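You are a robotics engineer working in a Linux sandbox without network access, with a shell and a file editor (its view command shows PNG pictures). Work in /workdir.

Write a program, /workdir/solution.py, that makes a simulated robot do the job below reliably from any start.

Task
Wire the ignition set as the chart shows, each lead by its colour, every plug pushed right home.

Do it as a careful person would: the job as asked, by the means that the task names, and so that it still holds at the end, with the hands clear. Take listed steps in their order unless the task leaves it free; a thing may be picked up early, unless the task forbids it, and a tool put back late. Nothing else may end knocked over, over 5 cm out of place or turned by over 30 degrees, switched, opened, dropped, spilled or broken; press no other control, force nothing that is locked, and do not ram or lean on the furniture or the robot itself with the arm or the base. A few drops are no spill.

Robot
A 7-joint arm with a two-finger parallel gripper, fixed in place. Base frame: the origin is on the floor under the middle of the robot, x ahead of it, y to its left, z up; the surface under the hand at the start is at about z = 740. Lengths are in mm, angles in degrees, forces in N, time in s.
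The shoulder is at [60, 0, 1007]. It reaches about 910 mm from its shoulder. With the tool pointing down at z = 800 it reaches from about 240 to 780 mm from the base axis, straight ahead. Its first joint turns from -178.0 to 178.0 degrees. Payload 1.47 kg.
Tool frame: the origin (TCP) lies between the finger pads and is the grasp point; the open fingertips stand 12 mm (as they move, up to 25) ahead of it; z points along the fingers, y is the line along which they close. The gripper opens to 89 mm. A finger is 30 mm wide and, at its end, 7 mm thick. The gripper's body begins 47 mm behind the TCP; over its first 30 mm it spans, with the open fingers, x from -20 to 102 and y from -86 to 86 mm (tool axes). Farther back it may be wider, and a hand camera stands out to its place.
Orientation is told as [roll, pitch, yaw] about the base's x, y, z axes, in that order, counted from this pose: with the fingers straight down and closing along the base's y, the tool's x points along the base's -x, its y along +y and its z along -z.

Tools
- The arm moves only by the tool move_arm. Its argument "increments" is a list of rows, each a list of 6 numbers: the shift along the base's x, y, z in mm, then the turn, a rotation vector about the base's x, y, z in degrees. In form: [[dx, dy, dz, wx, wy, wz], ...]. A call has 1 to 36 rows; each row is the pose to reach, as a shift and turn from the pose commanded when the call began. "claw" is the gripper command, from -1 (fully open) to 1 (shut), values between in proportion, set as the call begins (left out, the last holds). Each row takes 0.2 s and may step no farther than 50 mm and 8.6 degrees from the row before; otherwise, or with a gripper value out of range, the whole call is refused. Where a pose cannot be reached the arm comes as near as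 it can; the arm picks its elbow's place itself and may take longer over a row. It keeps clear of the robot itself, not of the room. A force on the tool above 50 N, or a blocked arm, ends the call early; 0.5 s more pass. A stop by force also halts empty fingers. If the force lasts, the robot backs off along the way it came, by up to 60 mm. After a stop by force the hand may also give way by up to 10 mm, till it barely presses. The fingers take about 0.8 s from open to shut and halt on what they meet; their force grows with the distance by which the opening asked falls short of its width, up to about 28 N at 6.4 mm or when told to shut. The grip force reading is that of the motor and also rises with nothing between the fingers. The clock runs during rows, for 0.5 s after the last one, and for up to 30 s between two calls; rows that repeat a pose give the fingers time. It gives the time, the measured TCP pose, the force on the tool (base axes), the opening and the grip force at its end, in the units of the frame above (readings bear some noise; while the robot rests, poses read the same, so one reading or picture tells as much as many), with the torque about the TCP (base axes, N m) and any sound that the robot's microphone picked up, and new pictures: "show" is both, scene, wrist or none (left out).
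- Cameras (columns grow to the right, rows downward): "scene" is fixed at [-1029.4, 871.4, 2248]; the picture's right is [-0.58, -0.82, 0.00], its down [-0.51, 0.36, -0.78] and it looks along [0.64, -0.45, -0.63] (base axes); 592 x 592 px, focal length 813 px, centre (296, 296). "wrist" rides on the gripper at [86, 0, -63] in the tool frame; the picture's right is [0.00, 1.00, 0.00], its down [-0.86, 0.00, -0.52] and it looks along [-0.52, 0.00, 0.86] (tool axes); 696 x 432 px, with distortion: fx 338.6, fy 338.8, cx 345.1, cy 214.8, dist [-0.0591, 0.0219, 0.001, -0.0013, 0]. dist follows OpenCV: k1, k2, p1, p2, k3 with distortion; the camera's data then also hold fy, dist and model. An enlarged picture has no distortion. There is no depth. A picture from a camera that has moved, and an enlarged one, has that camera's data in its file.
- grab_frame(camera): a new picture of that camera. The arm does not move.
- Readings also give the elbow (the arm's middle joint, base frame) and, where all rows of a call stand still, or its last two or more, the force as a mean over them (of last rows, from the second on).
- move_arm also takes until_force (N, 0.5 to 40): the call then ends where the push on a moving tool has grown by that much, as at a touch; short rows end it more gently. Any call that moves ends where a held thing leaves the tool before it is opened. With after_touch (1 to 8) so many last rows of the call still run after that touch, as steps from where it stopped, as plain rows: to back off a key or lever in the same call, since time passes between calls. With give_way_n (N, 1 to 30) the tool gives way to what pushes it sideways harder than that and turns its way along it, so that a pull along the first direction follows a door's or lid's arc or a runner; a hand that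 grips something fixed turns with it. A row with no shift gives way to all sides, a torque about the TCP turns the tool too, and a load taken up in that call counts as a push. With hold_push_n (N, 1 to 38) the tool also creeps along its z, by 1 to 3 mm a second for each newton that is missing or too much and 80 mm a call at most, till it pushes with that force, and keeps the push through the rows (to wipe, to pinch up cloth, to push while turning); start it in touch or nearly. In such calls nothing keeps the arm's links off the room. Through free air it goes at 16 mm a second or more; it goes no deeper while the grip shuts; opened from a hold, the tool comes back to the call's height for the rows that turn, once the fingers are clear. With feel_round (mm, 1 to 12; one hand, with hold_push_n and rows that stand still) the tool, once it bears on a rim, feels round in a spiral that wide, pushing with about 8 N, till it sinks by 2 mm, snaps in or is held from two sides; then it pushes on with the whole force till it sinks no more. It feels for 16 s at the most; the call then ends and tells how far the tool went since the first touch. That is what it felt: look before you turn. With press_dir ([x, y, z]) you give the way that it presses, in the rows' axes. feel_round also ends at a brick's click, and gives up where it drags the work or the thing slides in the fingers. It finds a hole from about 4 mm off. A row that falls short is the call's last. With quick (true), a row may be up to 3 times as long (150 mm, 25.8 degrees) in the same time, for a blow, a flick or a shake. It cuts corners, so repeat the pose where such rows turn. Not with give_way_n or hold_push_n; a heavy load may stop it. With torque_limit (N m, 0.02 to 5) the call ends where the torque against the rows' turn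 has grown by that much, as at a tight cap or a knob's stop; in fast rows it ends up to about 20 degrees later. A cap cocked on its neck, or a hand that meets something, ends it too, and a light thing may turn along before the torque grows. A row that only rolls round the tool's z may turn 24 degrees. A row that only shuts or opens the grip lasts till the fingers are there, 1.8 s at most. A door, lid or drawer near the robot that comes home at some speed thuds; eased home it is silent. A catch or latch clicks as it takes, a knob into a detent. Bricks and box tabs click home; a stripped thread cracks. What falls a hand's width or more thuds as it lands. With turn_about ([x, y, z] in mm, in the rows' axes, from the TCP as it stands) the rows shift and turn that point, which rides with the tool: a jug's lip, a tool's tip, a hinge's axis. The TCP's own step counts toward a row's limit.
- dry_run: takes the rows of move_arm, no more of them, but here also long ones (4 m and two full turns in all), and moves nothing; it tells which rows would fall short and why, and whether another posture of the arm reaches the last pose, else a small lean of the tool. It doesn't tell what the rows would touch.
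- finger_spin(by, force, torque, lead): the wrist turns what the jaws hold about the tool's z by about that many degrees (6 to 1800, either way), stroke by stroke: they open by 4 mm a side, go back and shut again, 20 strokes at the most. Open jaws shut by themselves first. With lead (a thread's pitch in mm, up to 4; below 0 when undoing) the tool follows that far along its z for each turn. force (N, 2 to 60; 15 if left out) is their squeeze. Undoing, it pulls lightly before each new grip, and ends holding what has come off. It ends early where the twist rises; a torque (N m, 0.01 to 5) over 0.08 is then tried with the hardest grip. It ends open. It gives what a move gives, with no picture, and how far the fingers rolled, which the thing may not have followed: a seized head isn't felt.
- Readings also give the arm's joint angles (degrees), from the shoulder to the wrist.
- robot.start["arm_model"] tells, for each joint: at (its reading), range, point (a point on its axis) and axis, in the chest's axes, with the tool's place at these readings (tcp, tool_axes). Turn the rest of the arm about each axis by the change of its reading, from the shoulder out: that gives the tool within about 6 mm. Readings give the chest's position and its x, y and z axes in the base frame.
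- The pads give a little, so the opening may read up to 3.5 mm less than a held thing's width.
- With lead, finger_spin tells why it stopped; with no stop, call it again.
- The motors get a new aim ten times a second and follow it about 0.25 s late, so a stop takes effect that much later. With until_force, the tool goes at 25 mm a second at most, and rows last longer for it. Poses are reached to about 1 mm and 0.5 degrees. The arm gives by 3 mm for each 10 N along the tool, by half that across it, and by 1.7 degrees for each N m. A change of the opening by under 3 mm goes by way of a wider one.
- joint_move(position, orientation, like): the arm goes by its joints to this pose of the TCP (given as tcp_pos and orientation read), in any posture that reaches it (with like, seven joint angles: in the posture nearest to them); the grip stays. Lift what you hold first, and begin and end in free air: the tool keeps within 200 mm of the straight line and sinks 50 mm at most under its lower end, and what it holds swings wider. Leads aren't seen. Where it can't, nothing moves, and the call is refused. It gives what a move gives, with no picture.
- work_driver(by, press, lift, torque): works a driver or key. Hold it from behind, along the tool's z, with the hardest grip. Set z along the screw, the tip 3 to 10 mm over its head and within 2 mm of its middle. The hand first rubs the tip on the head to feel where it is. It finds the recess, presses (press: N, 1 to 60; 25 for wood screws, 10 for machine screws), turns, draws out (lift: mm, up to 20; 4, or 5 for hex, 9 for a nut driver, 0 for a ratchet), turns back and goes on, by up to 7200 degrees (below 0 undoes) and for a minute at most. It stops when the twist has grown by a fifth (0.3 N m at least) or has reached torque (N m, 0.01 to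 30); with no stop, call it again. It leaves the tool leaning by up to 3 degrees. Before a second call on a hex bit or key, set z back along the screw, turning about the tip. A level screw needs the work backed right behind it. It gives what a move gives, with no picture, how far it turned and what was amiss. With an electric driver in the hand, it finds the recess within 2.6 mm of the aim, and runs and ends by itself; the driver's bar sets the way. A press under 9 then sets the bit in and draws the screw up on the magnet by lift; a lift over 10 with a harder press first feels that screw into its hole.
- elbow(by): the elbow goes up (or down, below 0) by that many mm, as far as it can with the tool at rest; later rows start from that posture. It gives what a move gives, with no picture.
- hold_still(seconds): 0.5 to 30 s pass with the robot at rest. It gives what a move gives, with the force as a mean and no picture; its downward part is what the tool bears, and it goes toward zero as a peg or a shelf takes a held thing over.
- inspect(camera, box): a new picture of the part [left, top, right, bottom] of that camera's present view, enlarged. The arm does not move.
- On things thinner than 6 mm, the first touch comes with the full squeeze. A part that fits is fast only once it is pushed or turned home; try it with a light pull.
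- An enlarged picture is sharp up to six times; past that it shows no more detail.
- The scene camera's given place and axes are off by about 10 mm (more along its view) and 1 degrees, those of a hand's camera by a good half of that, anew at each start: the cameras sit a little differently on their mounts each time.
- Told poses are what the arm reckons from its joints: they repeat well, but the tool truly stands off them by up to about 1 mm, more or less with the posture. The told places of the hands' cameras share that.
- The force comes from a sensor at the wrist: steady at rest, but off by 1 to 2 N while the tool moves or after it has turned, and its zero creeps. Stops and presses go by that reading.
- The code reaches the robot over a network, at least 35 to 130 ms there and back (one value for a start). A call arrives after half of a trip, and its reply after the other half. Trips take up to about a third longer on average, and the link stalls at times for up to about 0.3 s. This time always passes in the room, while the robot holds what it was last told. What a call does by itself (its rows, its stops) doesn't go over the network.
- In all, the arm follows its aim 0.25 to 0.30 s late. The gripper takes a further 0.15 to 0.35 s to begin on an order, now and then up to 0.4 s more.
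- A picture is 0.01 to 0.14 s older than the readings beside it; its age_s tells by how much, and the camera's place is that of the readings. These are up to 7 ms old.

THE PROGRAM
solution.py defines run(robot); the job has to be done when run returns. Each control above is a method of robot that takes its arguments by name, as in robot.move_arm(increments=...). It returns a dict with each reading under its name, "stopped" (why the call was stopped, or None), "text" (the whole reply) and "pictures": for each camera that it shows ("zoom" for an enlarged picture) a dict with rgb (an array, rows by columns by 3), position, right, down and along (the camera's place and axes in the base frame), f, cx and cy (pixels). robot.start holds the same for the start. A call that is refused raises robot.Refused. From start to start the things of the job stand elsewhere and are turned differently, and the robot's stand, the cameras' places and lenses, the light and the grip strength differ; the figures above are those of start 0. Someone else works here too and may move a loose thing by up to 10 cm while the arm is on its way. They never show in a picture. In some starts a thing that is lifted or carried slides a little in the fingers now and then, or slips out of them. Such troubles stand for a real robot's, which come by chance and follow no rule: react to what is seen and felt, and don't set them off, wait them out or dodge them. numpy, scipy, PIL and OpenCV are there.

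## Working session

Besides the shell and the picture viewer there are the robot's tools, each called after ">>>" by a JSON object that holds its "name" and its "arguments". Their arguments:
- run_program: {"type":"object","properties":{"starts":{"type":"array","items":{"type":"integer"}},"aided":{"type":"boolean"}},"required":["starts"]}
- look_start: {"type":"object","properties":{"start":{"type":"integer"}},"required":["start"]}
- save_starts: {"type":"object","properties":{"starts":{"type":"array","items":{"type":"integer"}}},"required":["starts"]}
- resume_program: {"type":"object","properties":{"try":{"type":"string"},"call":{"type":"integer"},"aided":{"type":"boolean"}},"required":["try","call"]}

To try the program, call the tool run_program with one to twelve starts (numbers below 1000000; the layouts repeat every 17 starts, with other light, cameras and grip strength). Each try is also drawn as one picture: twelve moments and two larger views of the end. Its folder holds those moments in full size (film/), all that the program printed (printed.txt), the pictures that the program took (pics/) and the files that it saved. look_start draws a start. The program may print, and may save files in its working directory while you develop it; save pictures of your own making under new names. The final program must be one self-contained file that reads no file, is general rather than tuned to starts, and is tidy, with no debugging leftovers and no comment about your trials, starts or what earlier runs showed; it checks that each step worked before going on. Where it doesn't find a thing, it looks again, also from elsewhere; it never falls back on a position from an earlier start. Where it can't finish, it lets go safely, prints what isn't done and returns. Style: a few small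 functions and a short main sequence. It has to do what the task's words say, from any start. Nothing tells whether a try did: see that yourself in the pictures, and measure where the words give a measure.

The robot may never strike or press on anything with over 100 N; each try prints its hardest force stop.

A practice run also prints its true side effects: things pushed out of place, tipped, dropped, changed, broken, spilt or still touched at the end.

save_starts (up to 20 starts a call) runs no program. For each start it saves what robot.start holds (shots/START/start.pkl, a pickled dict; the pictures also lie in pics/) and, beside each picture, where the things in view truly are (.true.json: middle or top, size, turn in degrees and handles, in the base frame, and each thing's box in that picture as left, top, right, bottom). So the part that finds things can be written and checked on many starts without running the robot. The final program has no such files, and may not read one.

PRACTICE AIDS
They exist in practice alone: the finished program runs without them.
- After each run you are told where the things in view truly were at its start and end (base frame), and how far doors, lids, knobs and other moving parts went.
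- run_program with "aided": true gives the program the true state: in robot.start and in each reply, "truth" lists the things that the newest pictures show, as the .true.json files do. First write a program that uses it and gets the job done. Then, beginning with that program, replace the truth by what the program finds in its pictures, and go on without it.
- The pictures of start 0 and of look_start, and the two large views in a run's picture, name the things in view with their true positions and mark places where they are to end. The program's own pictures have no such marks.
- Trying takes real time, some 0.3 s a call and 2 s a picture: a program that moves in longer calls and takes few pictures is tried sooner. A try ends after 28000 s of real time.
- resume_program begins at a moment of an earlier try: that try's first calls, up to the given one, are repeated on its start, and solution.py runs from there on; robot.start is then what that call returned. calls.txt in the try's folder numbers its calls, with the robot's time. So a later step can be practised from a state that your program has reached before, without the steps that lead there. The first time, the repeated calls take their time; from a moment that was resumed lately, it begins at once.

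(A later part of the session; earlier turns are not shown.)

```bash
cd /workdir && cat main.py
```

```text
"""Wires the ignition set as its chart shows.

Once the set is found, places are given in its frame: x into the socket faces, y to the
left from the middle of the ignition unit, z up. A yaw of 0 points at the faces.
"""
import itertools
from collections import Counter, namedtuple

import cv2
import numpy as np
from scipy.ndimage import map_coordinates
from scipy.optimize import least_squares
from scipy.spatial.transform import Rotation

AHEAD, LEFT, UP = np.eye(3)

# The robot.
SHOULDER = np.array([60.0, 0.0, 0.0])
REACH = 705.0
WIDEST = 88.9
FINGERTIP = 25.0

# The set and its leads.
BENCH_Z, SOCKET_Z = 740.0, 775.5
SOCKET_YS = (182.0, 142.0, 54.0, 18.0, -18.0, -54.0, -142.0)
SWITCH_Y = -225.0
BOARDS_FRONT, BOARDS_RIGHT, BOARDS_LEFT = -10.0, -250.0, 217.0
CLEAR_OF_CHART = 90.0
PLUG_LENGTH, PLUG_WIDTH, PIN, BOOT = 26.0, 13.0, 12.0, 8.0
LYING_Z = BENCH_Z + PLUG_WIDTH / 2

# Hue, its spread and the least saturation of each colour, in the order of wiring.
HUES = {"blue": (222, 25, 0.33), "green": (134, 30, 0.27), "yellow": (47, 9, 0.5), "red": (0, 13, 0.33)}

GRIP_BEHIND, JAWS = 5.0, 23.0
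CARRY_Z, HOVER_Z, HIGH_Z = 812.0, 850.0, 1100.0

Plug = namedtuple("Plug", "centre yaw")


def heading(yaw):
    return np.array([np.cos(np.radians(yaw)), np.sin(np.radians(yaw)), 0.0])


def bearing(vector):
    return np.degrees(np.arctan2(vector[1], vector[0]))


def wrap(angle):
    return (angle + 180) % 360 - 180


def turn(yaw, tilt=0.0, roll=0.0):
    return Rotation.from_euler("xyz", [roll, -tilt, yaw], degrees=True)


def level(point, z):
    return np.array([point[0], point[1], z])


def socket(y):
    return np.array([0.0, y, SOCKET_Z])


# ---------------------------------------------------------------- camera and arm

class View:
    """A wrist picture, placed by the set's frame (x, y, yaw) and the camera's mount error."""

    def __init__(self, picture, frame, mount, white=1.0):
        self.picture = picture
        self.rgb = (picture["rgb"] / white).astype(np.float32)
        axes = Rotation.from_matrix(np.array([picture[k] for k in ("right", "down", "along")]).T)
        self.eye = turn(-frame[2]).apply(picture["position"] + axes.apply(mount[:3]) - level(frame, 0))
        self.axes = (turn(-frame[2]) * axes * Rotation.from_rotvec(mount[3:], degrees=True)).as_matrix()
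        self.focal = np.array([picture["f"], picture.get("fy", picture["f"])])
        self.middle = np.array([picture["cx"], picture["cy"]])
        self.dist = np.array(picture.get("dist", np.zeros(5)), float)

    def pixels(self, points):
        seen = (points - self.eye) @ self.axes
        x, y = (np.clip(seen[..., i] / np.maximum(seen[..., 2], 1e-3), -2, 2) for i in (0, 1))
        k1, k2, p1, p2, k3 = self.dist
        r = x * x + y * y
        gain = 1 + r * (k1 + r * (k2 + r * k3))
        bent = [x * gain + 2 * p1 * x * y + p2 * (r + 2 * x * x), y * gain + 2 * p2 * x * y + p1 * (r + 2 * y * y)]
        return np.stack(bent, -1) * self.focal + self.middle

    def behind(self, points, z):
        """Where the lines of sight through these points meet the level z."""
        rays = points - self.eye
        return self.eye + rays * (z - self.eye[2]) / np.minimum(rays[..., 2:], -1e-3)

    def at_level(self, pixel, z):
        flat = cv2.undistortPoints(((pixel - self.middle) / self.focal)[None, None], np.eye(3), self.dist)
        return self.behind(self.eye + self.axes @ np.append(flat, 1), z)

    def sample(self, grid):
        at = self.pixels(grid).astype(np.float32)
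        return cv2.remap(self.rgb, at[..., 0], at[..., 1], cv2.INTER_LINEAR)


def grid(centre, across, down, half, step):
    a, b = (np.arange(-h, h + step / 2, step) for h in half)
    return centre + a[None, :, None] * across + b[:, None, None] * down


class Arm:
    """Moves the tool and takes pictures in the set's frame."""

    def __init__(self, robot):
        self.robot, self.reading = robot, robot.start
        self.frame, self.mount, self.white = np.zeros(3), np.zeros(6), 1.0

    def local(self, point):
        return turn(-self.frame[2]).apply(point - level(self.frame, 0))

    @property
    def tcp(self):
        return self.local(self.reading["tcp_pos"])

    @property
    def angles(self):
        roll, pitch, yaw = self.reading["orientation"]
        return np.array([wrap(yaw - self.frame[2]), -pitch, roll])

    def span(self, point):
        return np.linalg.norm((point - self.local(SHOULDER))[:2])

    def move(self, rows, **options):
        self.reading = self.robot.move_arm(increments=np.asarray(rows, float).tolist(), **options)
        return not self.reading["stopped"] and not any(key.startswith("out of reach") for key in self.reading)

    def sweep(self, shift, swing, step=40.0, **options):
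        """Shifts the tool and changes its yaw, tilt and roll; False if it was stopped."""
        shift, angles = turn(self.frame[2]).apply(shift), self.angles + [self.frame[2], 0, 0]
        count = int(max(np.linalg.norm(shift) / step, np.linalg.norm(swing) / 8)) + 1
        parts, done = np.minimum(np.arange(1, count + 2) / count, 1), 0.0
        for first in range(0, len(parts), 36):
            batch, undo = parts[first:first + 36], turn(*angles + done * swing).inv()
            rows = [np.r_[(t - done) * shift, (turn(*angles + t * swing) * undo).as_rotvec(degrees=True)] for t in batch]
            if not self.move(rows, **options):
                return False
            done = batch[-1]
        return True

    def go(self, point, yaw=0.0, tilt=0.0, **options):
        return self.sweep(np.asarray(point) - self.tcp, wrap([yaw, tilt, 0] - self.angles), **options)

    def rise(self, z, **options):
        return self.sweep((z - self.tcp[2]) * UP, np.zeros(3), **options)

    def travel(self, point, yaw=0.0, tilt=0.0, **options):
        """Like go, but first unwinds the wrist if the shorter turn would run into its stop."""
        shoulder, point = self.local(SHOULDER), np.asarray(point, float)
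        roll = self.reading["joint angles"][6]
        roll += wrap(180 - self.angles[0] + bearing(self.tcp - shoulder) - roll)
        roll += wrap(bearing(point - shoulder) - bearing(self.tcp - shoulder)) - wrap(yaw - self.angles[0])
        if abs(roll) > 180 + np.interp(self.span(point), [500, 600, 700], [28, 20, 0]):
            self.sweep(np.zeros(3), np.array([wrap(yaw - self.angles[0]) + 300 * np.sign(roll), 0, 0]))
        return self.go(point, yaw, tilt, **options)

    def straighten(self, point, yaw):
        """Goes by the joints, above everything on the bench, into an upright posture over point."""
        self.rise(HIGH_Z)
        point, yaw = turn(self.frame[2]).apply(level(point, HIGH_Z)) + level(self.frame, 0), yaw + self.frame[2]
        azimuth = bearing(point - SHOULDER)
        for side in np.array([1, -1]) * (1 if wrap(yaw - azimuth) > 0 else -1):
            like = [azimuth, 10, 0, 100, 0, 80, 150 * side]
            try:
                self.reading = self.robot.joint_move(position=point.tolist(), orientation=[0, 0, float(wrap(yaw))],
                                                     like=[float(angle) for angle in like])
                return
            except self.robot.Refused as e:  #D
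                log('REFUSED', e)  #D
            except self.robot.Refused:
                pass

    def grip(self, width):
        self.move(np.zeros((4, 6)), claw=1 - 2 * width / WIDEST)
        return self.reading["opening"]

    def look(self):
        picture = self.robot.grab_frame(camera="wrist")["pictures"]["wrist"]
        self.white = np.median(picture["rgb"].reshape(-1, 3), axis=0) + 1
        return View(picture, self.frame, self.mount, self.white)

    def zoom(self, box):
        picture = self.robot.inspect(camera="wrist", box=box)["pictures"]["zoom"]
        return View(picture, self.frame, self.mount, self.white)


# ---------------------------------------------------------------- the set and its chart

def ring_candidates(view):
    """Places of light rings of about a socket's size."""
    grey = cv2.resize(view.picture["rgb"].min(axis=2), None, fx=3, fy=3, interpolation=cv2.INTER_CUBIC)
    found = []
    for threshold in range(40, 220, 12):
        outlines, tree = cv2.findContours((grey > threshold).astype(np.uint8), cv2.RETR_CCOMP, cv2.CHAIN_APPROX_NONE)
        for i, outline in enumerate(outlines):
            if tree[0, i, 2] < 0 or not 50 < len(outline) < 600:
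                continue
            middle, size, _ = cv2.fitEllipse(outline)
            if abs(cv2.contourArea(outline) / (np.pi * size[0] * size[1] / 4 + 1e-6) - 1) > 0.05:
                continue
            point = view.at_level((np.array(middle) - 1) / 3, SOCKET_Z)
            width = max(size) / 3 * (point - view.eye) @ view.axes[:, 2] / view.focal[0]
            if 13 < width < 24 and all(np.linalg.norm(point - other) > 8 for other in found):
                found.append(point)
    return found


def unit_frame(view):
    """The rough frame of the ignition unit, known by its four evenly spaced rings."""
    rings = ring_candidates(view)
    for a, b in itertools.permutations(rings, 2):
        inward = np.cross(b - a, UP)
        even = all(min(np.linalg.norm(a + (b - a) * t - ring) for ring in rings) < 4 for t in (1 / 3, 2 / 3))
        if even and abs(np.linalg.norm(b - a) / (SOCKET_YS[2] - SOCKET_YS[5]) - 1) < 0.17 and inward @ (a - view.eye) > 0:
            return np.append((a + b)[:2] / 2, bearing(inward))
    return None


def match_ring(view, y, search=14, step=0.25):
    """The best place for a socket's ring on the faces near y, and how well it matches."""
    places = grid(socket(y), LEFT, UP, (10 + search,) * 2, step)
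    radii = np.linalg.norm(grid(0, LEFT, UP, (10, 10), step), axis=2)
    ring = np.interp(radii, [2.6, 3.4, 4.6, 5.4, 8.2, 9.0], [0, 0.4, 0.4, 1, 1, 0.15]).astype(np.float32)
    match = cv2.matchTemplate(view.sample(places).min(axis=2), ring, cv2.TM_CCOEFF_NORMED)
    best = np.array(np.unravel_index(match.argmax(), match.shape))
    return places[tuple(best + len(ring) // 2)], match.max()


def adjust(arm, sightings):
    """Fits the set's frame and the camera's mount error to the rings seen so far."""
    def errors(x):
        views = [(View(picture, x[:3], x[3:]), rings) for picture, rings in sightings]
        seen = [(view.pixels(socket(y)) - pixel) * np.linalg.norm(socket(y) - view.eye) / view.focal
                for view, rings in views for y, pixel in rings]
        return np.concatenate(seen + [0.2 * x[3:] / [6, 6, 9, 0.6, 0.6, 0.6]])

    fit = least_squares(errors, np.r_[arm.frame, arm.mount], loss="soft_l1", f_scale=0.3)
    arm.frame, arm.mount = fit.x[:3], fit.x[3:]
    log('adjust', [len(r) for _, r in sightings], fit.x, fit.fun.std())  #D


def sight_rings(arm, picture, sightings, least):
    view = View(picture, arm.frame, arm.mount)
    matches = [(y, *match_ring(view, y)) for y in SOCKET_YS]
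    rings = [(y, view.pixels(place)) for y, place, score in matches if score > least]
    if len(rings) > 1:
        sightings.append((picture, rings))
        adjust(arm, sightings)


def find_set(arm):
    """Looks round the bench for the ignition unit; returns the picture that shows it."""
    arm.grip(WIDEST)
    nearest = sorted((40, 0, -40), key=lambda azimuth: abs(azimuth - bearing(arm.tcp - SHOULDER)))
    arm.straighten(SHOULDER + 400 * heading(nearest[0]), nearest[0] - 20)
    for azimuth, tilt in [(a, 25) for a in nearest] + [(a, 15) for a in (-60, -20, 20, 60)]:
        spot = level(SHOULDER + 340 * heading(azimuth), 900)
        if arm.tcp[2] > 1000:
            arm.travel(level(spot, 1060), azimuth, tilt)
        arm.travel(spot, azimuth, tilt)
        view = arm.look()
        frame = unit_frame(view)
        if frame is not None:
            arm.frame = frame
            return view.picture
    return None


def survey(arm):
    """Finds the set and measures it from several sides; False if that fails."""
    picture, sightings = find_set(arm), []
    if picture is None:
        return False
    sight_rings(arm, picture, sightings, 0.7)
    for x, y, z, yaw, tilt in ((-25, -100, 880, -25, 0), (-35, -100, 835, -25, 20), (-50, 0, 805, 0, 0),
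                               (-50, 160, 805, 0, 0), (-30, 140, 840, 20, 20), (-20, 140, 880, -25, 0)):
        arm.travel([x, y, z], yaw, tilt)
        sight_rings(arm, arm.look().picture, sightings, 0.85)
    return len(sightings) > 3


def coloured(rgb, colour):
    hue, saturation, value = cv2.split(cv2.cvtColor(rgb, cv2.COLOR_RGB2HSV))
    middle, spread, least = HUES[colour]
    return (abs(wrap(hue - middle)) < spread) & (saturation > least) & (saturation * value > 0.12)


def other_colours(rgb, colour):
    return np.any([coloured(rgb, other) for other in HUES if other != colour], axis=0)


def chart_strokes(view):
    """The colours of the eight lead ends drawn on the chart, from left to right."""
    votes, names = Counter(), [None, *HUES]
    for slope in (-0.15, 0, 0.15):
        rgb = view.sample(grid(np.array([250, 0, 880]), slope * UP - LEFT, UP, (450, 130), 1.0))
        for row in sum(coloured(rgb, colour) * names.index(colour) for colour in HUES):
            strokes = tuple(names[n] for n, run in itertools.groupby(row) if n and len(list(run)) > 2)
            if sorted(strokes) == sorted(2 * list(HUES)):
                votes[strokes] += 1
    log('chart', votes.most_common(3))  #D
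    return next((strokes for strokes, count in votes.most_common(1) if count > 10), None)


def read_chart(arm):
    """The places (y) of each lead's two ends; the last end drawn is the stop switch's own."""
    for y, z in ((0, 1050), (90, 1080), (-90, 1080)):
        arm.travel([-10, y, z], 0, 30)
        strokes = chart_strokes(arm.look())
        if strokes:
            return {colour: [y for y, drawn in zip((*SOCKET_YS, SWITCH_Y), strokes) if drawn == colour] for colour in HUES}
    return None


# ---------------------------------------------------------------- seeing plugs and cables

def body_points():
    """Points on the rounded corners of a plug's body, about its centre."""
    corners = np.array(list(itertools.product((-1, 1), repeat=3)))
    leans = np.array([lean for lean in itertools.product((0, 1, 2), repeat=3) if any(lean)])
    half = np.array([PLUG_LENGTH, PLUG_WIDTH, PLUG_WIDTH]) / 2 - 1.5
    return (corners[:, None] * (half + 1.5 * leans / np.linalg.norm(leans, axis=1)[:, None])).reshape(-1, 3)


BODY = body_points()
COMPASS = np.array([heading(yaw) for yaw in range(0, 360, 15)]).T


def outline_errors(view, outline, centre, yaw, tilt=0.0):
    """How far a body in this pose would stand out of an outline, all the way round."""
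    shadow = view.behind(centre + turn(yaw, tilt).apply(BODY), outline[0, 2])
    return (shadow @ COMPASS).max(axis=0) - (outline @ COMPASS).max(axis=0)


def blobs(view, colour, centre, half, step):
    """Outlines, on the level of centre, of patches of this colour that are thicker than a cable."""
    places = grid(centre, AHEAD, LEFT, (half, half), step)
    rgb = view.sample(places)
    mask = coloured(rgb, colour).astype(np.uint8)
    disc = cv2.getStructuringElement(cv2.MORPH_ELLIPSE, (int(9 / step) | 1,) * 2)
    covered = cv2.dilate(other_colours(rgb, colour).astype(np.uint8), np.ones((int(3 / step) | 1,) * 2, np.uint8))
    mask |= cv2.morphologyEx(mask, cv2.MORPH_CLOSE, disc) & covered
    thick = cv2.morphologyEx(mask, cv2.MORPH_OPEN, disc)
    mask &= cv2.dilate(thick, np.ones((3, 3), np.uint8), iterations=int(1.5 / step))
    outlines, _ = cv2.findContours(mask, cv2.RETR_EXTERNAL, cv2.CHAIN_APPROX_SIMPLE)
    return [places[o[:, 0, 1], o[:, 0, 0]] for o in outlines if 200 < cv2.contourArea(o) * step ** 2 < 1200]


def boot_shade(view, plug):
    """The brightness behind a plug's body, where its black boot should be, against the bench beside it."""
    back, side = heading(plug.yaw + 180), heading(plug.yaw + 90)
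    middle = plug.centre + (PLUG_LENGTH + BOOT) / 2 * back
    boot = view.sample(grid(middle + 2 * UP, back, side, (3, 2), 1.0)).max(axis=2)
    around = view.sample(grid(plug.centre, back, side, (30, 20), 2.0)).max(axis=2)
    return np.percentile(boot, 30) / (np.median(around) + 1e-3)


def loose_plugs(view, colour, centre, half):
    """The plugs of this colour that lie on the bench within half of centre."""
    plugs = []
    for outline in blobs(view, colour, level(centre, LYING_Z), half, 0.75):
        fits = [least_squares(lambda x: outline_errors(view, outline, level(x, LYING_Z), x[2]),
                              [*outline.mean(axis=0)[:2], yaw], loss="soft_l1") for yaw in (0, 60, 120)]
        fit = min(fits, key=lambda fit: fit.cost)
        either_way = [Plug(level(fit.x, LYING_Z), wrap(fit.x[2] + half_turn)) for half_turn in (0, 180)]
        plug = min(either_way, key=lambda plug: boot_shade(view, plug))
        farthest = plug.centre[0] + abs(heading(plug.yaw)[0]) * (PLUG_LENGTH / 2 + PIN)
        in_set = farthest > 3 and BOARDS_RIGHT + 10 < plug.centre[1] < BOARDS_LEFT - 10
        log('blob', colour, plug.centre[:2], round(plug.yaw), 'err', fit.fun.mean(), fit.fun.std(), 'boot', boot_shade(view, plug), in_set)  #D
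        if not in_set and -1.5 < fit.fun.mean() < 3 and fit.fun.std() < 1.5 and boot_shade(view, plug) < 0.55:
            plugs.append(plug)
    return plugs


def cable_of(view, colour, plug):
    """Follows a plug's cable over the bench: points 6 mm apart, each with the cable's yaw."""
    point, yaw = level(plug.centre - (PLUG_LENGTH / 2 + BOOT) * heading(plug.yaw), BENCH_Z + 3), plug.yaw
    mask = cv2.GaussianBlur(coloured(view.rgb, colour).astype(np.float32), (0, 0), 1.2)
    for _ in range(45):
        yaws = yaw + np.arange(-40, 41, 4)
        paths = point - np.arange(3, 16)[:, None] * np.array([heading(y) for y in yaws])[:, None]
        support = map_coordinates(mask, view.pixels(paths).T[::-1], order=1).mean(axis=0)
        if support.max() < 0.2:
            return
        yaw = yaws[(support - 0.002 * abs(yaws - yaw)).argmax()]
        point = point - 6 * heading(yaw)
        yield point, yaw


def clutter(view, colour, point, yaw):
    """The area of leads that lies where the fingers would come down, beside what they are to grip."""
    rgb = view.sample(grid(point, heading(yaw), heading(yaw + 90), (18, 20), 1.0))
    return other_colours(rgb, colour).sum() + coloured(rgb, colour)[abs(np.arange(-20, 21)) > 9].sum()


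def find_plugs(arm, colour, side):
    """Looks over the bench, first on this side of the set, for loose plugs of this colour."""
    arm.rise(max(arm.tcp[2], HOVER_Z), claw=-1)
    for spot in ((-30, 320 * side), (-110, 200 * side), (-100, 0), (-110, -200 * side), (-30, -320 * side)):
        point, shoulder = level(spot, 1010), level(arm.local(SHOULDER), 1010)
        point = shoulder + (point - shoulder) * min(1, 630 / arm.span(point))
        if not arm.travel(point, 0, -10) or abs(arm.reading["joint angles"][2]) > 60:
            arm.straighten(point, 0)
            arm.travel(point, 0, -10)
        view = arm.look()
        plugs = loose_plugs(view, colour, view.eye + 100 * AHEAD, 330)
        if plugs:
            break
    return view, plugs


def seat_in_fingers(arm, colour):
    """How far ahead of the TCP the held plug's two ends appear, or None if no plug is seen there."""
    view, yaw = arm.zoom([265, 235, 435, 405]), arm.angles[0]
    places = grid(arm.tcp - 20 * UP, heading(yaw), heading(yaw + 90), (45, 10), 0.1)
    count, _, boxes, _ = cv2.connectedComponentsWithStats(coloured(view.sample(places), colour).astype(np.uint8))
    start, _, length, _, area = max(boxes[1:], key=lambda box: box[4], default=np.zeros(5))
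    log('held', np.array([start, start + length]) * 0.1 - 45, area / 100)  #D
    return np.array([start, start + length]) * 0.1 - 45 if area > 15000 else None


def gap_at(arm, colour, y):
    """The gap between the face and the plug of this colour in socket y, or None if there is none."""
    arm.rise(max(arm.tcp[2], HOVER_Z))
    arm.travel([-20, y, HOVER_Z + 10])
    view, home = arm.zoom([255, 160, 435, 290]), socket(y) - PLUG_LENGTH / 2 * AHEAD
    for outline in blobs(view, colour, home, 30, 0.25):
        front, left, _, right = outline_errors(view, outline, home, 0)[::6]
        log('gap', colour, y, front, left, right)  #D
        if max(abs(left), abs(right)) < 4 and front < PIN:
            return front
    return None


# ---------------------------------------------------------------- handling

def has_room(arm, point, yaw):
    """Whether the hand reaches down to the bench here, clear of the set and the chart."""
    corners = point + turn(yaw).apply([(x, y, 0) for x in (-17, 17) for y in (-40, 40)])
    on_boards = [x > BOARDS_FRONT and BOARDS_RIGHT < y < BOARDS_LEFT for x, y, _ in corners]
    return arm.span(point) < REACH and corners[:, 0].max() < CLEAR_OF_CHART and not any(on_boards)


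def grip_point(plug):
    return plug.centre - GRIP_BEHIND * heading(plug.yaw)


def reach_down(arm, point, yaw, gap):
    """Lowers the fingertips to gap above the bench, or onto what lies there; returns their height."""
    if not arm.go(level(point, BENCH_Z + FINGERTIP + 22), yaw, step=20):
        return np.inf
    if not arm.go(level(point, BENCH_Z + FINGERTIP + gap), yaw, step=2, until_force=4):
        arm.rise(arm.tcp[2] + 0.5)
    return arm.tcp[2] - BENCH_Z - FINGERTIP


def let_go(arm):
    arm.grip(JAWS)
    arm.rise(max(arm.tcp[2], HOVER_Z))


def pull_for(arm, plug, point):
    """The pull on its cable at point that should bring a plug into the open."""
    x, y, _ = point
    goal = (-210, np.clip(y, BOARDS_RIGHT - 30, BOARDS_LEFT + 30), 0) if x > -150 else (x, y - 100 * np.sign(y), 0)
    way = heading(bearing(goal - point))
    needed = next((d for d in range(25, 110, 10) if has_room(arm, grip_point(plug) + d * way, plug.yaw)), 110)
    return (needed + 25) * way


def draw_in(arm, view, colour, plug):
    """Draws a plug by its cable toward the open bench; False if the cable offers no hold."""
    spots = [spot for spot in list(cable_of(view, colour, plug))[4:] if has_room(arm, *spot)]
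    spots.sort(key=lambda spot: clutter(view, colour, *spot) // 12)
    while spots:
        point, yaw = spots[0][0], (spots[0][1] + 90) % 180 - 90
        log('draw', point, round(yaw), pull_for(arm, plug, point), clutter(view, colour, *spots[0]))  #D
        arm.travel(level(point, HOVER_Z), yaw, claw=1 - 2 * JAWS / WIDEST)
        held = reach_down(arm, point, yaw, -2) < 2.5 and 2 < arm.grip(0) < 5
        if held:
            arm.rise(arm.tcp[2] + 8)
            arm.sweep(pull_for(arm, plug, point), np.zeros(3), step=10, until_force=5)
        let_go(arm)
        if held:
            return True
        spots = [spot for spot in spots if np.linalg.norm(spot[0] - point) > 40]
    return False


def holds_plug(arm):
    return abs(arm.reading["opening"] - PLUG_WIDTH) < 0.9


def pick_up(arm, colour, plug):
    """Takes a plug by its sides after a close look; False if the fingers don't hold just the plug."""
    arm.travel(level(grip_point(plug), HOVER_Z), plug.yaw)
    view = arm.look()
    near = loose_plugs(view, colour, plug.centre, 45)
    plug = min(near, key=lambda other: np.linalg.norm(other.centre - plug.centre), default=None)
    if plug is None or not has_room(arm, grip_point(plug), plug.yaw):
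        return False
    log('clutter', clutter(view, colour, grip_point(plug), plug.yaw))  #D
    for gap in (1, 5.5) if clutter(view, colour, grip_point(plug), plug.yaw) < 12 else (5.5,):
        arm.grip(JAWS)
        if reach_down(arm, grip_point(plug), plug.yaw, gap) > 7:
            break
        arm.grip(0)
        if holds_plug(arm):
            return True
    let_go(arm)
    return False


def put_down(arm):
    """Lays what the fingers still hold on the bench, clear of the sockets."""
    if arm.reading["opening"] > 2:
        spot = arm.tcp if has_room(arm, arm.tcp + 40 * AHEAD, 0) else level([-80, arm.tcp[1]], arm.tcp[2])
        arm.go(spot, arm.angles[0], step=15)
        reach_down(arm, spot, arm.angles[0], 3)
    let_go(arm)


def carry(arm, y):
    """Carries the held plug low round the set to the front of socket y."""
    arm.rise(CARRY_Z, step=15)
    x, side, _ = arm.tcp
    for point in ([min(x, -75), np.clip(side, BOARDS_RIGHT - 50, BOARDS_LEFT + 50)], [-75, y], [-45, y]):
        if not (holds_plug(arm) and arm.travel(level(point, CARRY_Z), step=25)):
            return False
    return holds_plug(arm)


def press(arm, force=18):
    """Pushes straight at the faces till the tool bears."""
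    arm.sweep(40 * AHEAD, np.zeros(3), step=1.5, until_force=force)


def push_home(arm, home):
    """Pushes the held plug in till the TCP is at home; feels round for the hole if the pin misses it."""
    def is_in():
        log('push', arm.tcp - home, arm.reading.get('heard'))  #D
        return "snap" in str(arm.reading.get("heard")) or arm.tcp[0] > home[0] - 2

    before = home - (PIN + 4) * AHEAD
    arm.go(before, step=10)
    press(arm)
    if is_in():
        return True
    arm.go(before, step=10)
    arm.move(np.zeros((10, 6)), hold_push_n=18, press_dir=heading(arm.frame[2]).tolist(), feel_round=6)
    return is_in()


def bring_home(arm, colour, y):
    """Takes the plug just gripped from the bench to socket y, or lays it down again if that goes amiss."""
    home = level([-PLUG_LENGTH / 2 - GRIP_BEHIND, y], arm.tcp[2] + SOCKET_Z + 0.5 - LYING_Z)
    gripped = seat_in_fingers(arm, colour)
    arrived = seat_in_fingers(arm, colour) if gripped is not None and carry(arm, y) else None
    if arrived is not None and abs(arrived - gripped).max() < 4 and push_home(arm, home):
        let_go(arm)
    else:
        put_down(arm)


def is_home(arm, colour, y):
    """Checks socket y by eye, and pushes its plug again if it stands proud."""
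    for force in (20, 28, None):
        gap = gap_at(arm, colour, y)
        if gap is None or gap < 2 or force is None:
            return gap is not None and gap < 2
        hold = socket(y) - (gap + PLUG_LENGTH / 2 + GRIP_BEHIND) * AHEAD + (FINGERTIP - 5) * UP
        arm.go(level(hold, HOVER_Z), claw=1 - 2 * JAWS / WIDEST)
        if arm.go(hold, step=5, until_force=5) and arm.grip(0) and holds_plug(arm):
            press(arm, force)
        let_go(arm)


def plug_in(arm, colour, y, side):
    """Brings a plug of this colour home in socket y; its lead is looked for on this side first."""
    hemmed_in = False
    for _ in range(12):
        view, plugs = find_plugs(arm, colour, side)
        if not plugs:
            return
        plugs.sort(key=lambda plug: np.linalg.norm(plug.centre - socket(y)))
        if hemmed_in or not has_room(arm, grip_point(plugs[0]), plugs[0].yaw):
            hemmed_in = False
            if any(draw_in(arm, view, colour, plug) for plug in plugs):
                continue
            plugs.reverse()
        hemmed_in = not (has_room(arm, grip_point(plugs[0]), plugs[0].yaw) and pick_up(arm, colour, plugs[0]))
        if not hemmed_in:
            bring_home(arm, colour, y)
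            if is_home(arm, colour, y):
                return


def run(robot):
    arm = Arm(robot)
    wiring = read_chart(arm) if survey(arm) else None
    if wiring is None:
        print("Not done: the ignition set or its chart was not found.")
        return
    ends = [(colour, y) for colour in wiring for y in sorted(wiring[colour], key=abs, reverse=True) if y != SWITCH_Y]
    open_ends = ends
    for _ in range(3):
        for colour, y in open_ends:
            plug_in(arm, colour, y, np.sign(sum(wiring[colour])))
        open_ends = [(colour, y) for colour, y in sorted(ends, key=lambda end: end[1]) if not is_home(arm, colour, y)]
        if not open_ends:
            break
    arm.travel([-60, arm.tcp[1], 950], 0, 10, claw=-1)
    arm.look()  #D
    for colour, y in open_ends:
        print(f"Not done: no {colour} plug is home in socket {SOCKET_YS.index(y) + 1} from the left.")
```

```bash
cd /workdir && cat devtail.py build.py summ.py mshow.py dev.py
```

```text
# ---- dev logging
import pickle, traceback
np.set_printoptions(precision=1, suppress=True, linewidth=250)
LOG, PICS, ARM = [], [], []
def log(*a):
    LOG.append('   . ' + ' '.join(f'{x:.2f}' if isinstance(x, (float, np.floating)) else str(x) for x in a))
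class Spy:
    def __init__(s, robot): s.r, s.start, s.Refused, s.n = robot, robot.start, robot.Refused, 0
    def __getattr__(s, name):
        def call(**k):
            r = getattr(s.r, name)(**k); s.n += 1; a = ARM[0]
            opts = {x: y for x, y in k.items() if x not in ('increments', 'camera', 'press_dir')}
            if name in ('grab_frame', 'inspect'):
                tr = [(t['name'].split()[0], a.local(np.array(t['centre'], float)), wrap(t.get('yaw', 0) + 90 - a.frame[2]), t.get('tilt')) for t in (r.get('truth') or {}).get('things', []) if t['name'].endswith('plug')] if isinstance(r.get('truth'), dict) else [(t['name'].split()[0], a.local(np.array(t['centre'], float)), wrap(t.get('yaw', 0) + 90 - a.frame[2]), t.get('tilt')) for t in (r.get('truth') or []) if t['name'].endswith('plug')]
                PICS.append(dict(n=s.n, pic=list(r['pictures'].values())[0], frame=a.frame.copy(), mount=a.mount.copy(), white=a.white, tcp=a.tcp, angles=a.angles, truth=tr, opening=a.reading['opening']))
                near = sorted(tr, key=lambda t: np.linalg.norm(t[1] - a.tcp))[:2 if name == 'grab_frame' else 1]
                LOG.append(f"{s.n} {name} #{len(PICS)-1} " + ' '.join(f'{c[0]}{p} y{y:.0f} t{t}' for c, p, y, t in near))
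            elif 'tcp_pos' in r:
                ro, pi, ya = r['orientation']
                extra = {x: y for x, y in r.items() if x not in ('stopped','text','time_s','tcp_pos','orientation','wrist_force','moment','opening','finger_force','joint angles','elbow','chest position','chest axes','pictures','truth',"joints allow a turn about the tool's z of") and 'mean' not in x}
                LOG.append(f"{s.n} t{r['time_s']:.0f} {name[:5]}{len(k.get('increments', []))} {' '.join(f'{x[:5]}={y:.2g}' if isinstance(y,float) else f'{x[:5]}={y}' for x, y in opts.items())} -> {a.local(np.array(r['tcp_pos']))} y{wrap(ya - a.frame[2]):.0f} t{-pi:.0f} F{turn(-a.frame[2]).apply(r['wrist_force']).round().astype(int)} o{r['opening']:.1f} J{np.round(r['joint angles']).astype(int)} {('STOP ' + str(r['stopped'])[:70]) if r['stopped'] else ''} {extra or ''}")
            return r
        return call
_init = Arm.__init__
def _new(self, robot):
    _init(self, robot); ARM[:] = [self]
Arm.__init__ = _new
_run = run
def run(robot):
    try:
        _run(Spy(robot))
    except Exception:
        print(traceback.format_exc()[-900:])
    finally:
        import re
        open('log.txt', 'w').write('\n'.join(re.sub(r'\[ +', '[', re.sub(r'(?<=\S)  +', ' ', l)) for l in LOG) + '\n')
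        for p in PICS:
            p['pic'] = dict(p['pic']); p['pic']['rgb'] = cv2.imencode('.png', p['pic']['rgb'])[1]
        pickle.dump(PICS, open('out.pkl', 'wb'))
import sys
s=open('main.py').read()
if 'final' in sys.argv:
    s='\n'.join(l for l in s.split('\n') if not l.rstrip().endswith('#D'))
else:
    s+=open('devtail.py').read()
open('solution.py','w').write(s); compile(s,'s','exec')
import sys,glob,re
for d in sorted(glob.glob(f'runs/{sys.argv[1]}_start*')):
    L=open(d+'/log.txt').read().split('\n'); out=[]; held=[]; gaps=[]; n=0
    for i,l in enumerate(L):
        m=re.match(r'(\d+) ',l)
        if m: n=m[1]
        if '. draw' in l: out.append('D'+(lambda c:f'(c{c})' if int(c)>11 else '')(l.split()[-1]))
        elif '. clutter' in l: out.append('P'+(f'(c{l.split()[-1]})' if int(l.split()[-1])>11 else '')); held=[]
        elif 'claw=1 ' in l:
            o=float(re.search(r' o(\d+\.\d)',l)[1])
            if not(3<o<4.3 or 12.5<o<13.5): out.append(f'o{o}@{n}')
        elif '. held' in l:
            held.append([float(x) for x in re.search(r'\[(.*)\]',l)[1].split()])
            if len(held)>=2:
                dd=[round(b-a,1) for a,b in zip(*held[-2:])]
                if max(map(abs,dd))>0.5: out.append(f'SLID{dd}@{n}')
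        elif '. push' in l: out.append('ok' if 'snap' in l else 'MISS'+re.search(r'\[.*\]',l)[0]+f'@{n}')
        elif '. gap' in l: gaps.append(float(l.split()[4]))
        elif 'REFUSED' in l: out.append('REFUSED@'+n)
        elif 'joint0' in l: out.append('J')
        if 'out of reach' in l: out.append('SHORT@'+n)
        if 'heard' in l and 'snap' not in l: out.append(re.search(r"'heard': '([^']*)",l)[1]+'@'+n)
        if 'STOP' in l and 'until=' not in l and 'hold_' not in l: out.append('STOP@'+n)
    print(d.split('start')[1],' '.join(out),'| gaps',len(gaps),min(gaps or [0]),max(gaps or [0]), open(d+'/printed.txt').read().strip()[-300:])
"""mshow.py ncols scale RUN:idx,idx ... -> v/a.png"""
import sys,pickle,cv2,glob
import numpy as np
nc=int(sys.argv[1]); sc=float(sys.argv[2]); ims=[]
for a in sys.argv[3:]:
    r,ii=a.split(':'); P=pickle.load(open(glob.glob('runs/'+r.replace('_','_start'))[0]+'/out.pkl','rb'))
    for i in ii.split(','):
        im=cv2.imdecode(P[int(i)]['pic']['rgb'],1)[::-1,::-1,::-1]; im=cv2.resize(im,None,fx=sc,fy=sc,interpolation=cv2.INTER_AREA); cv2.putText(im,r+':'+i,(4,18),0,.55,(0,255,255),2); ims.append(im)
w=max(i.shape[1] for i in ims); h=max(i.shape[0] for i in ims)
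W=np.zeros((h*((len(ims)+nc-1)//nc),w*nc,3),np.uint8)
for j,i in enumerate(ims): W[h*(j//nc):,w*(j%nc):][:i.shape[0],:i.shape[1]]=i
cv2.imwrite('v/a.png',W)
import glob,pickle,json,sys,time
import numpy as np
np.set_printoptions(precision=1,suppress=True,linewidth=220)
LOG=[]
def log(*a): LOG.append(' '.join(f'{x:.2f}' if isinstance(x,(float,np.floating)) else str(x) for x in a))
exec(open('main.py').read())
def pics(r):
    P=pickle.load(open(glob.glob('runs/'+r.replace('_','_start'))[0]+'/out.pkl','rb'))
    for p in P: p['pic']['rgb']=cv2.imdecode(p['pic']['rgb'],1)
    return P
def vw(p):
    w=np.median(p['pic']['rgb'].reshape(-1,3),0)+1 if 'dist' in p['pic'] else p['white']
    return View(p['pic'],p['frame'],p['mount'],w)
```

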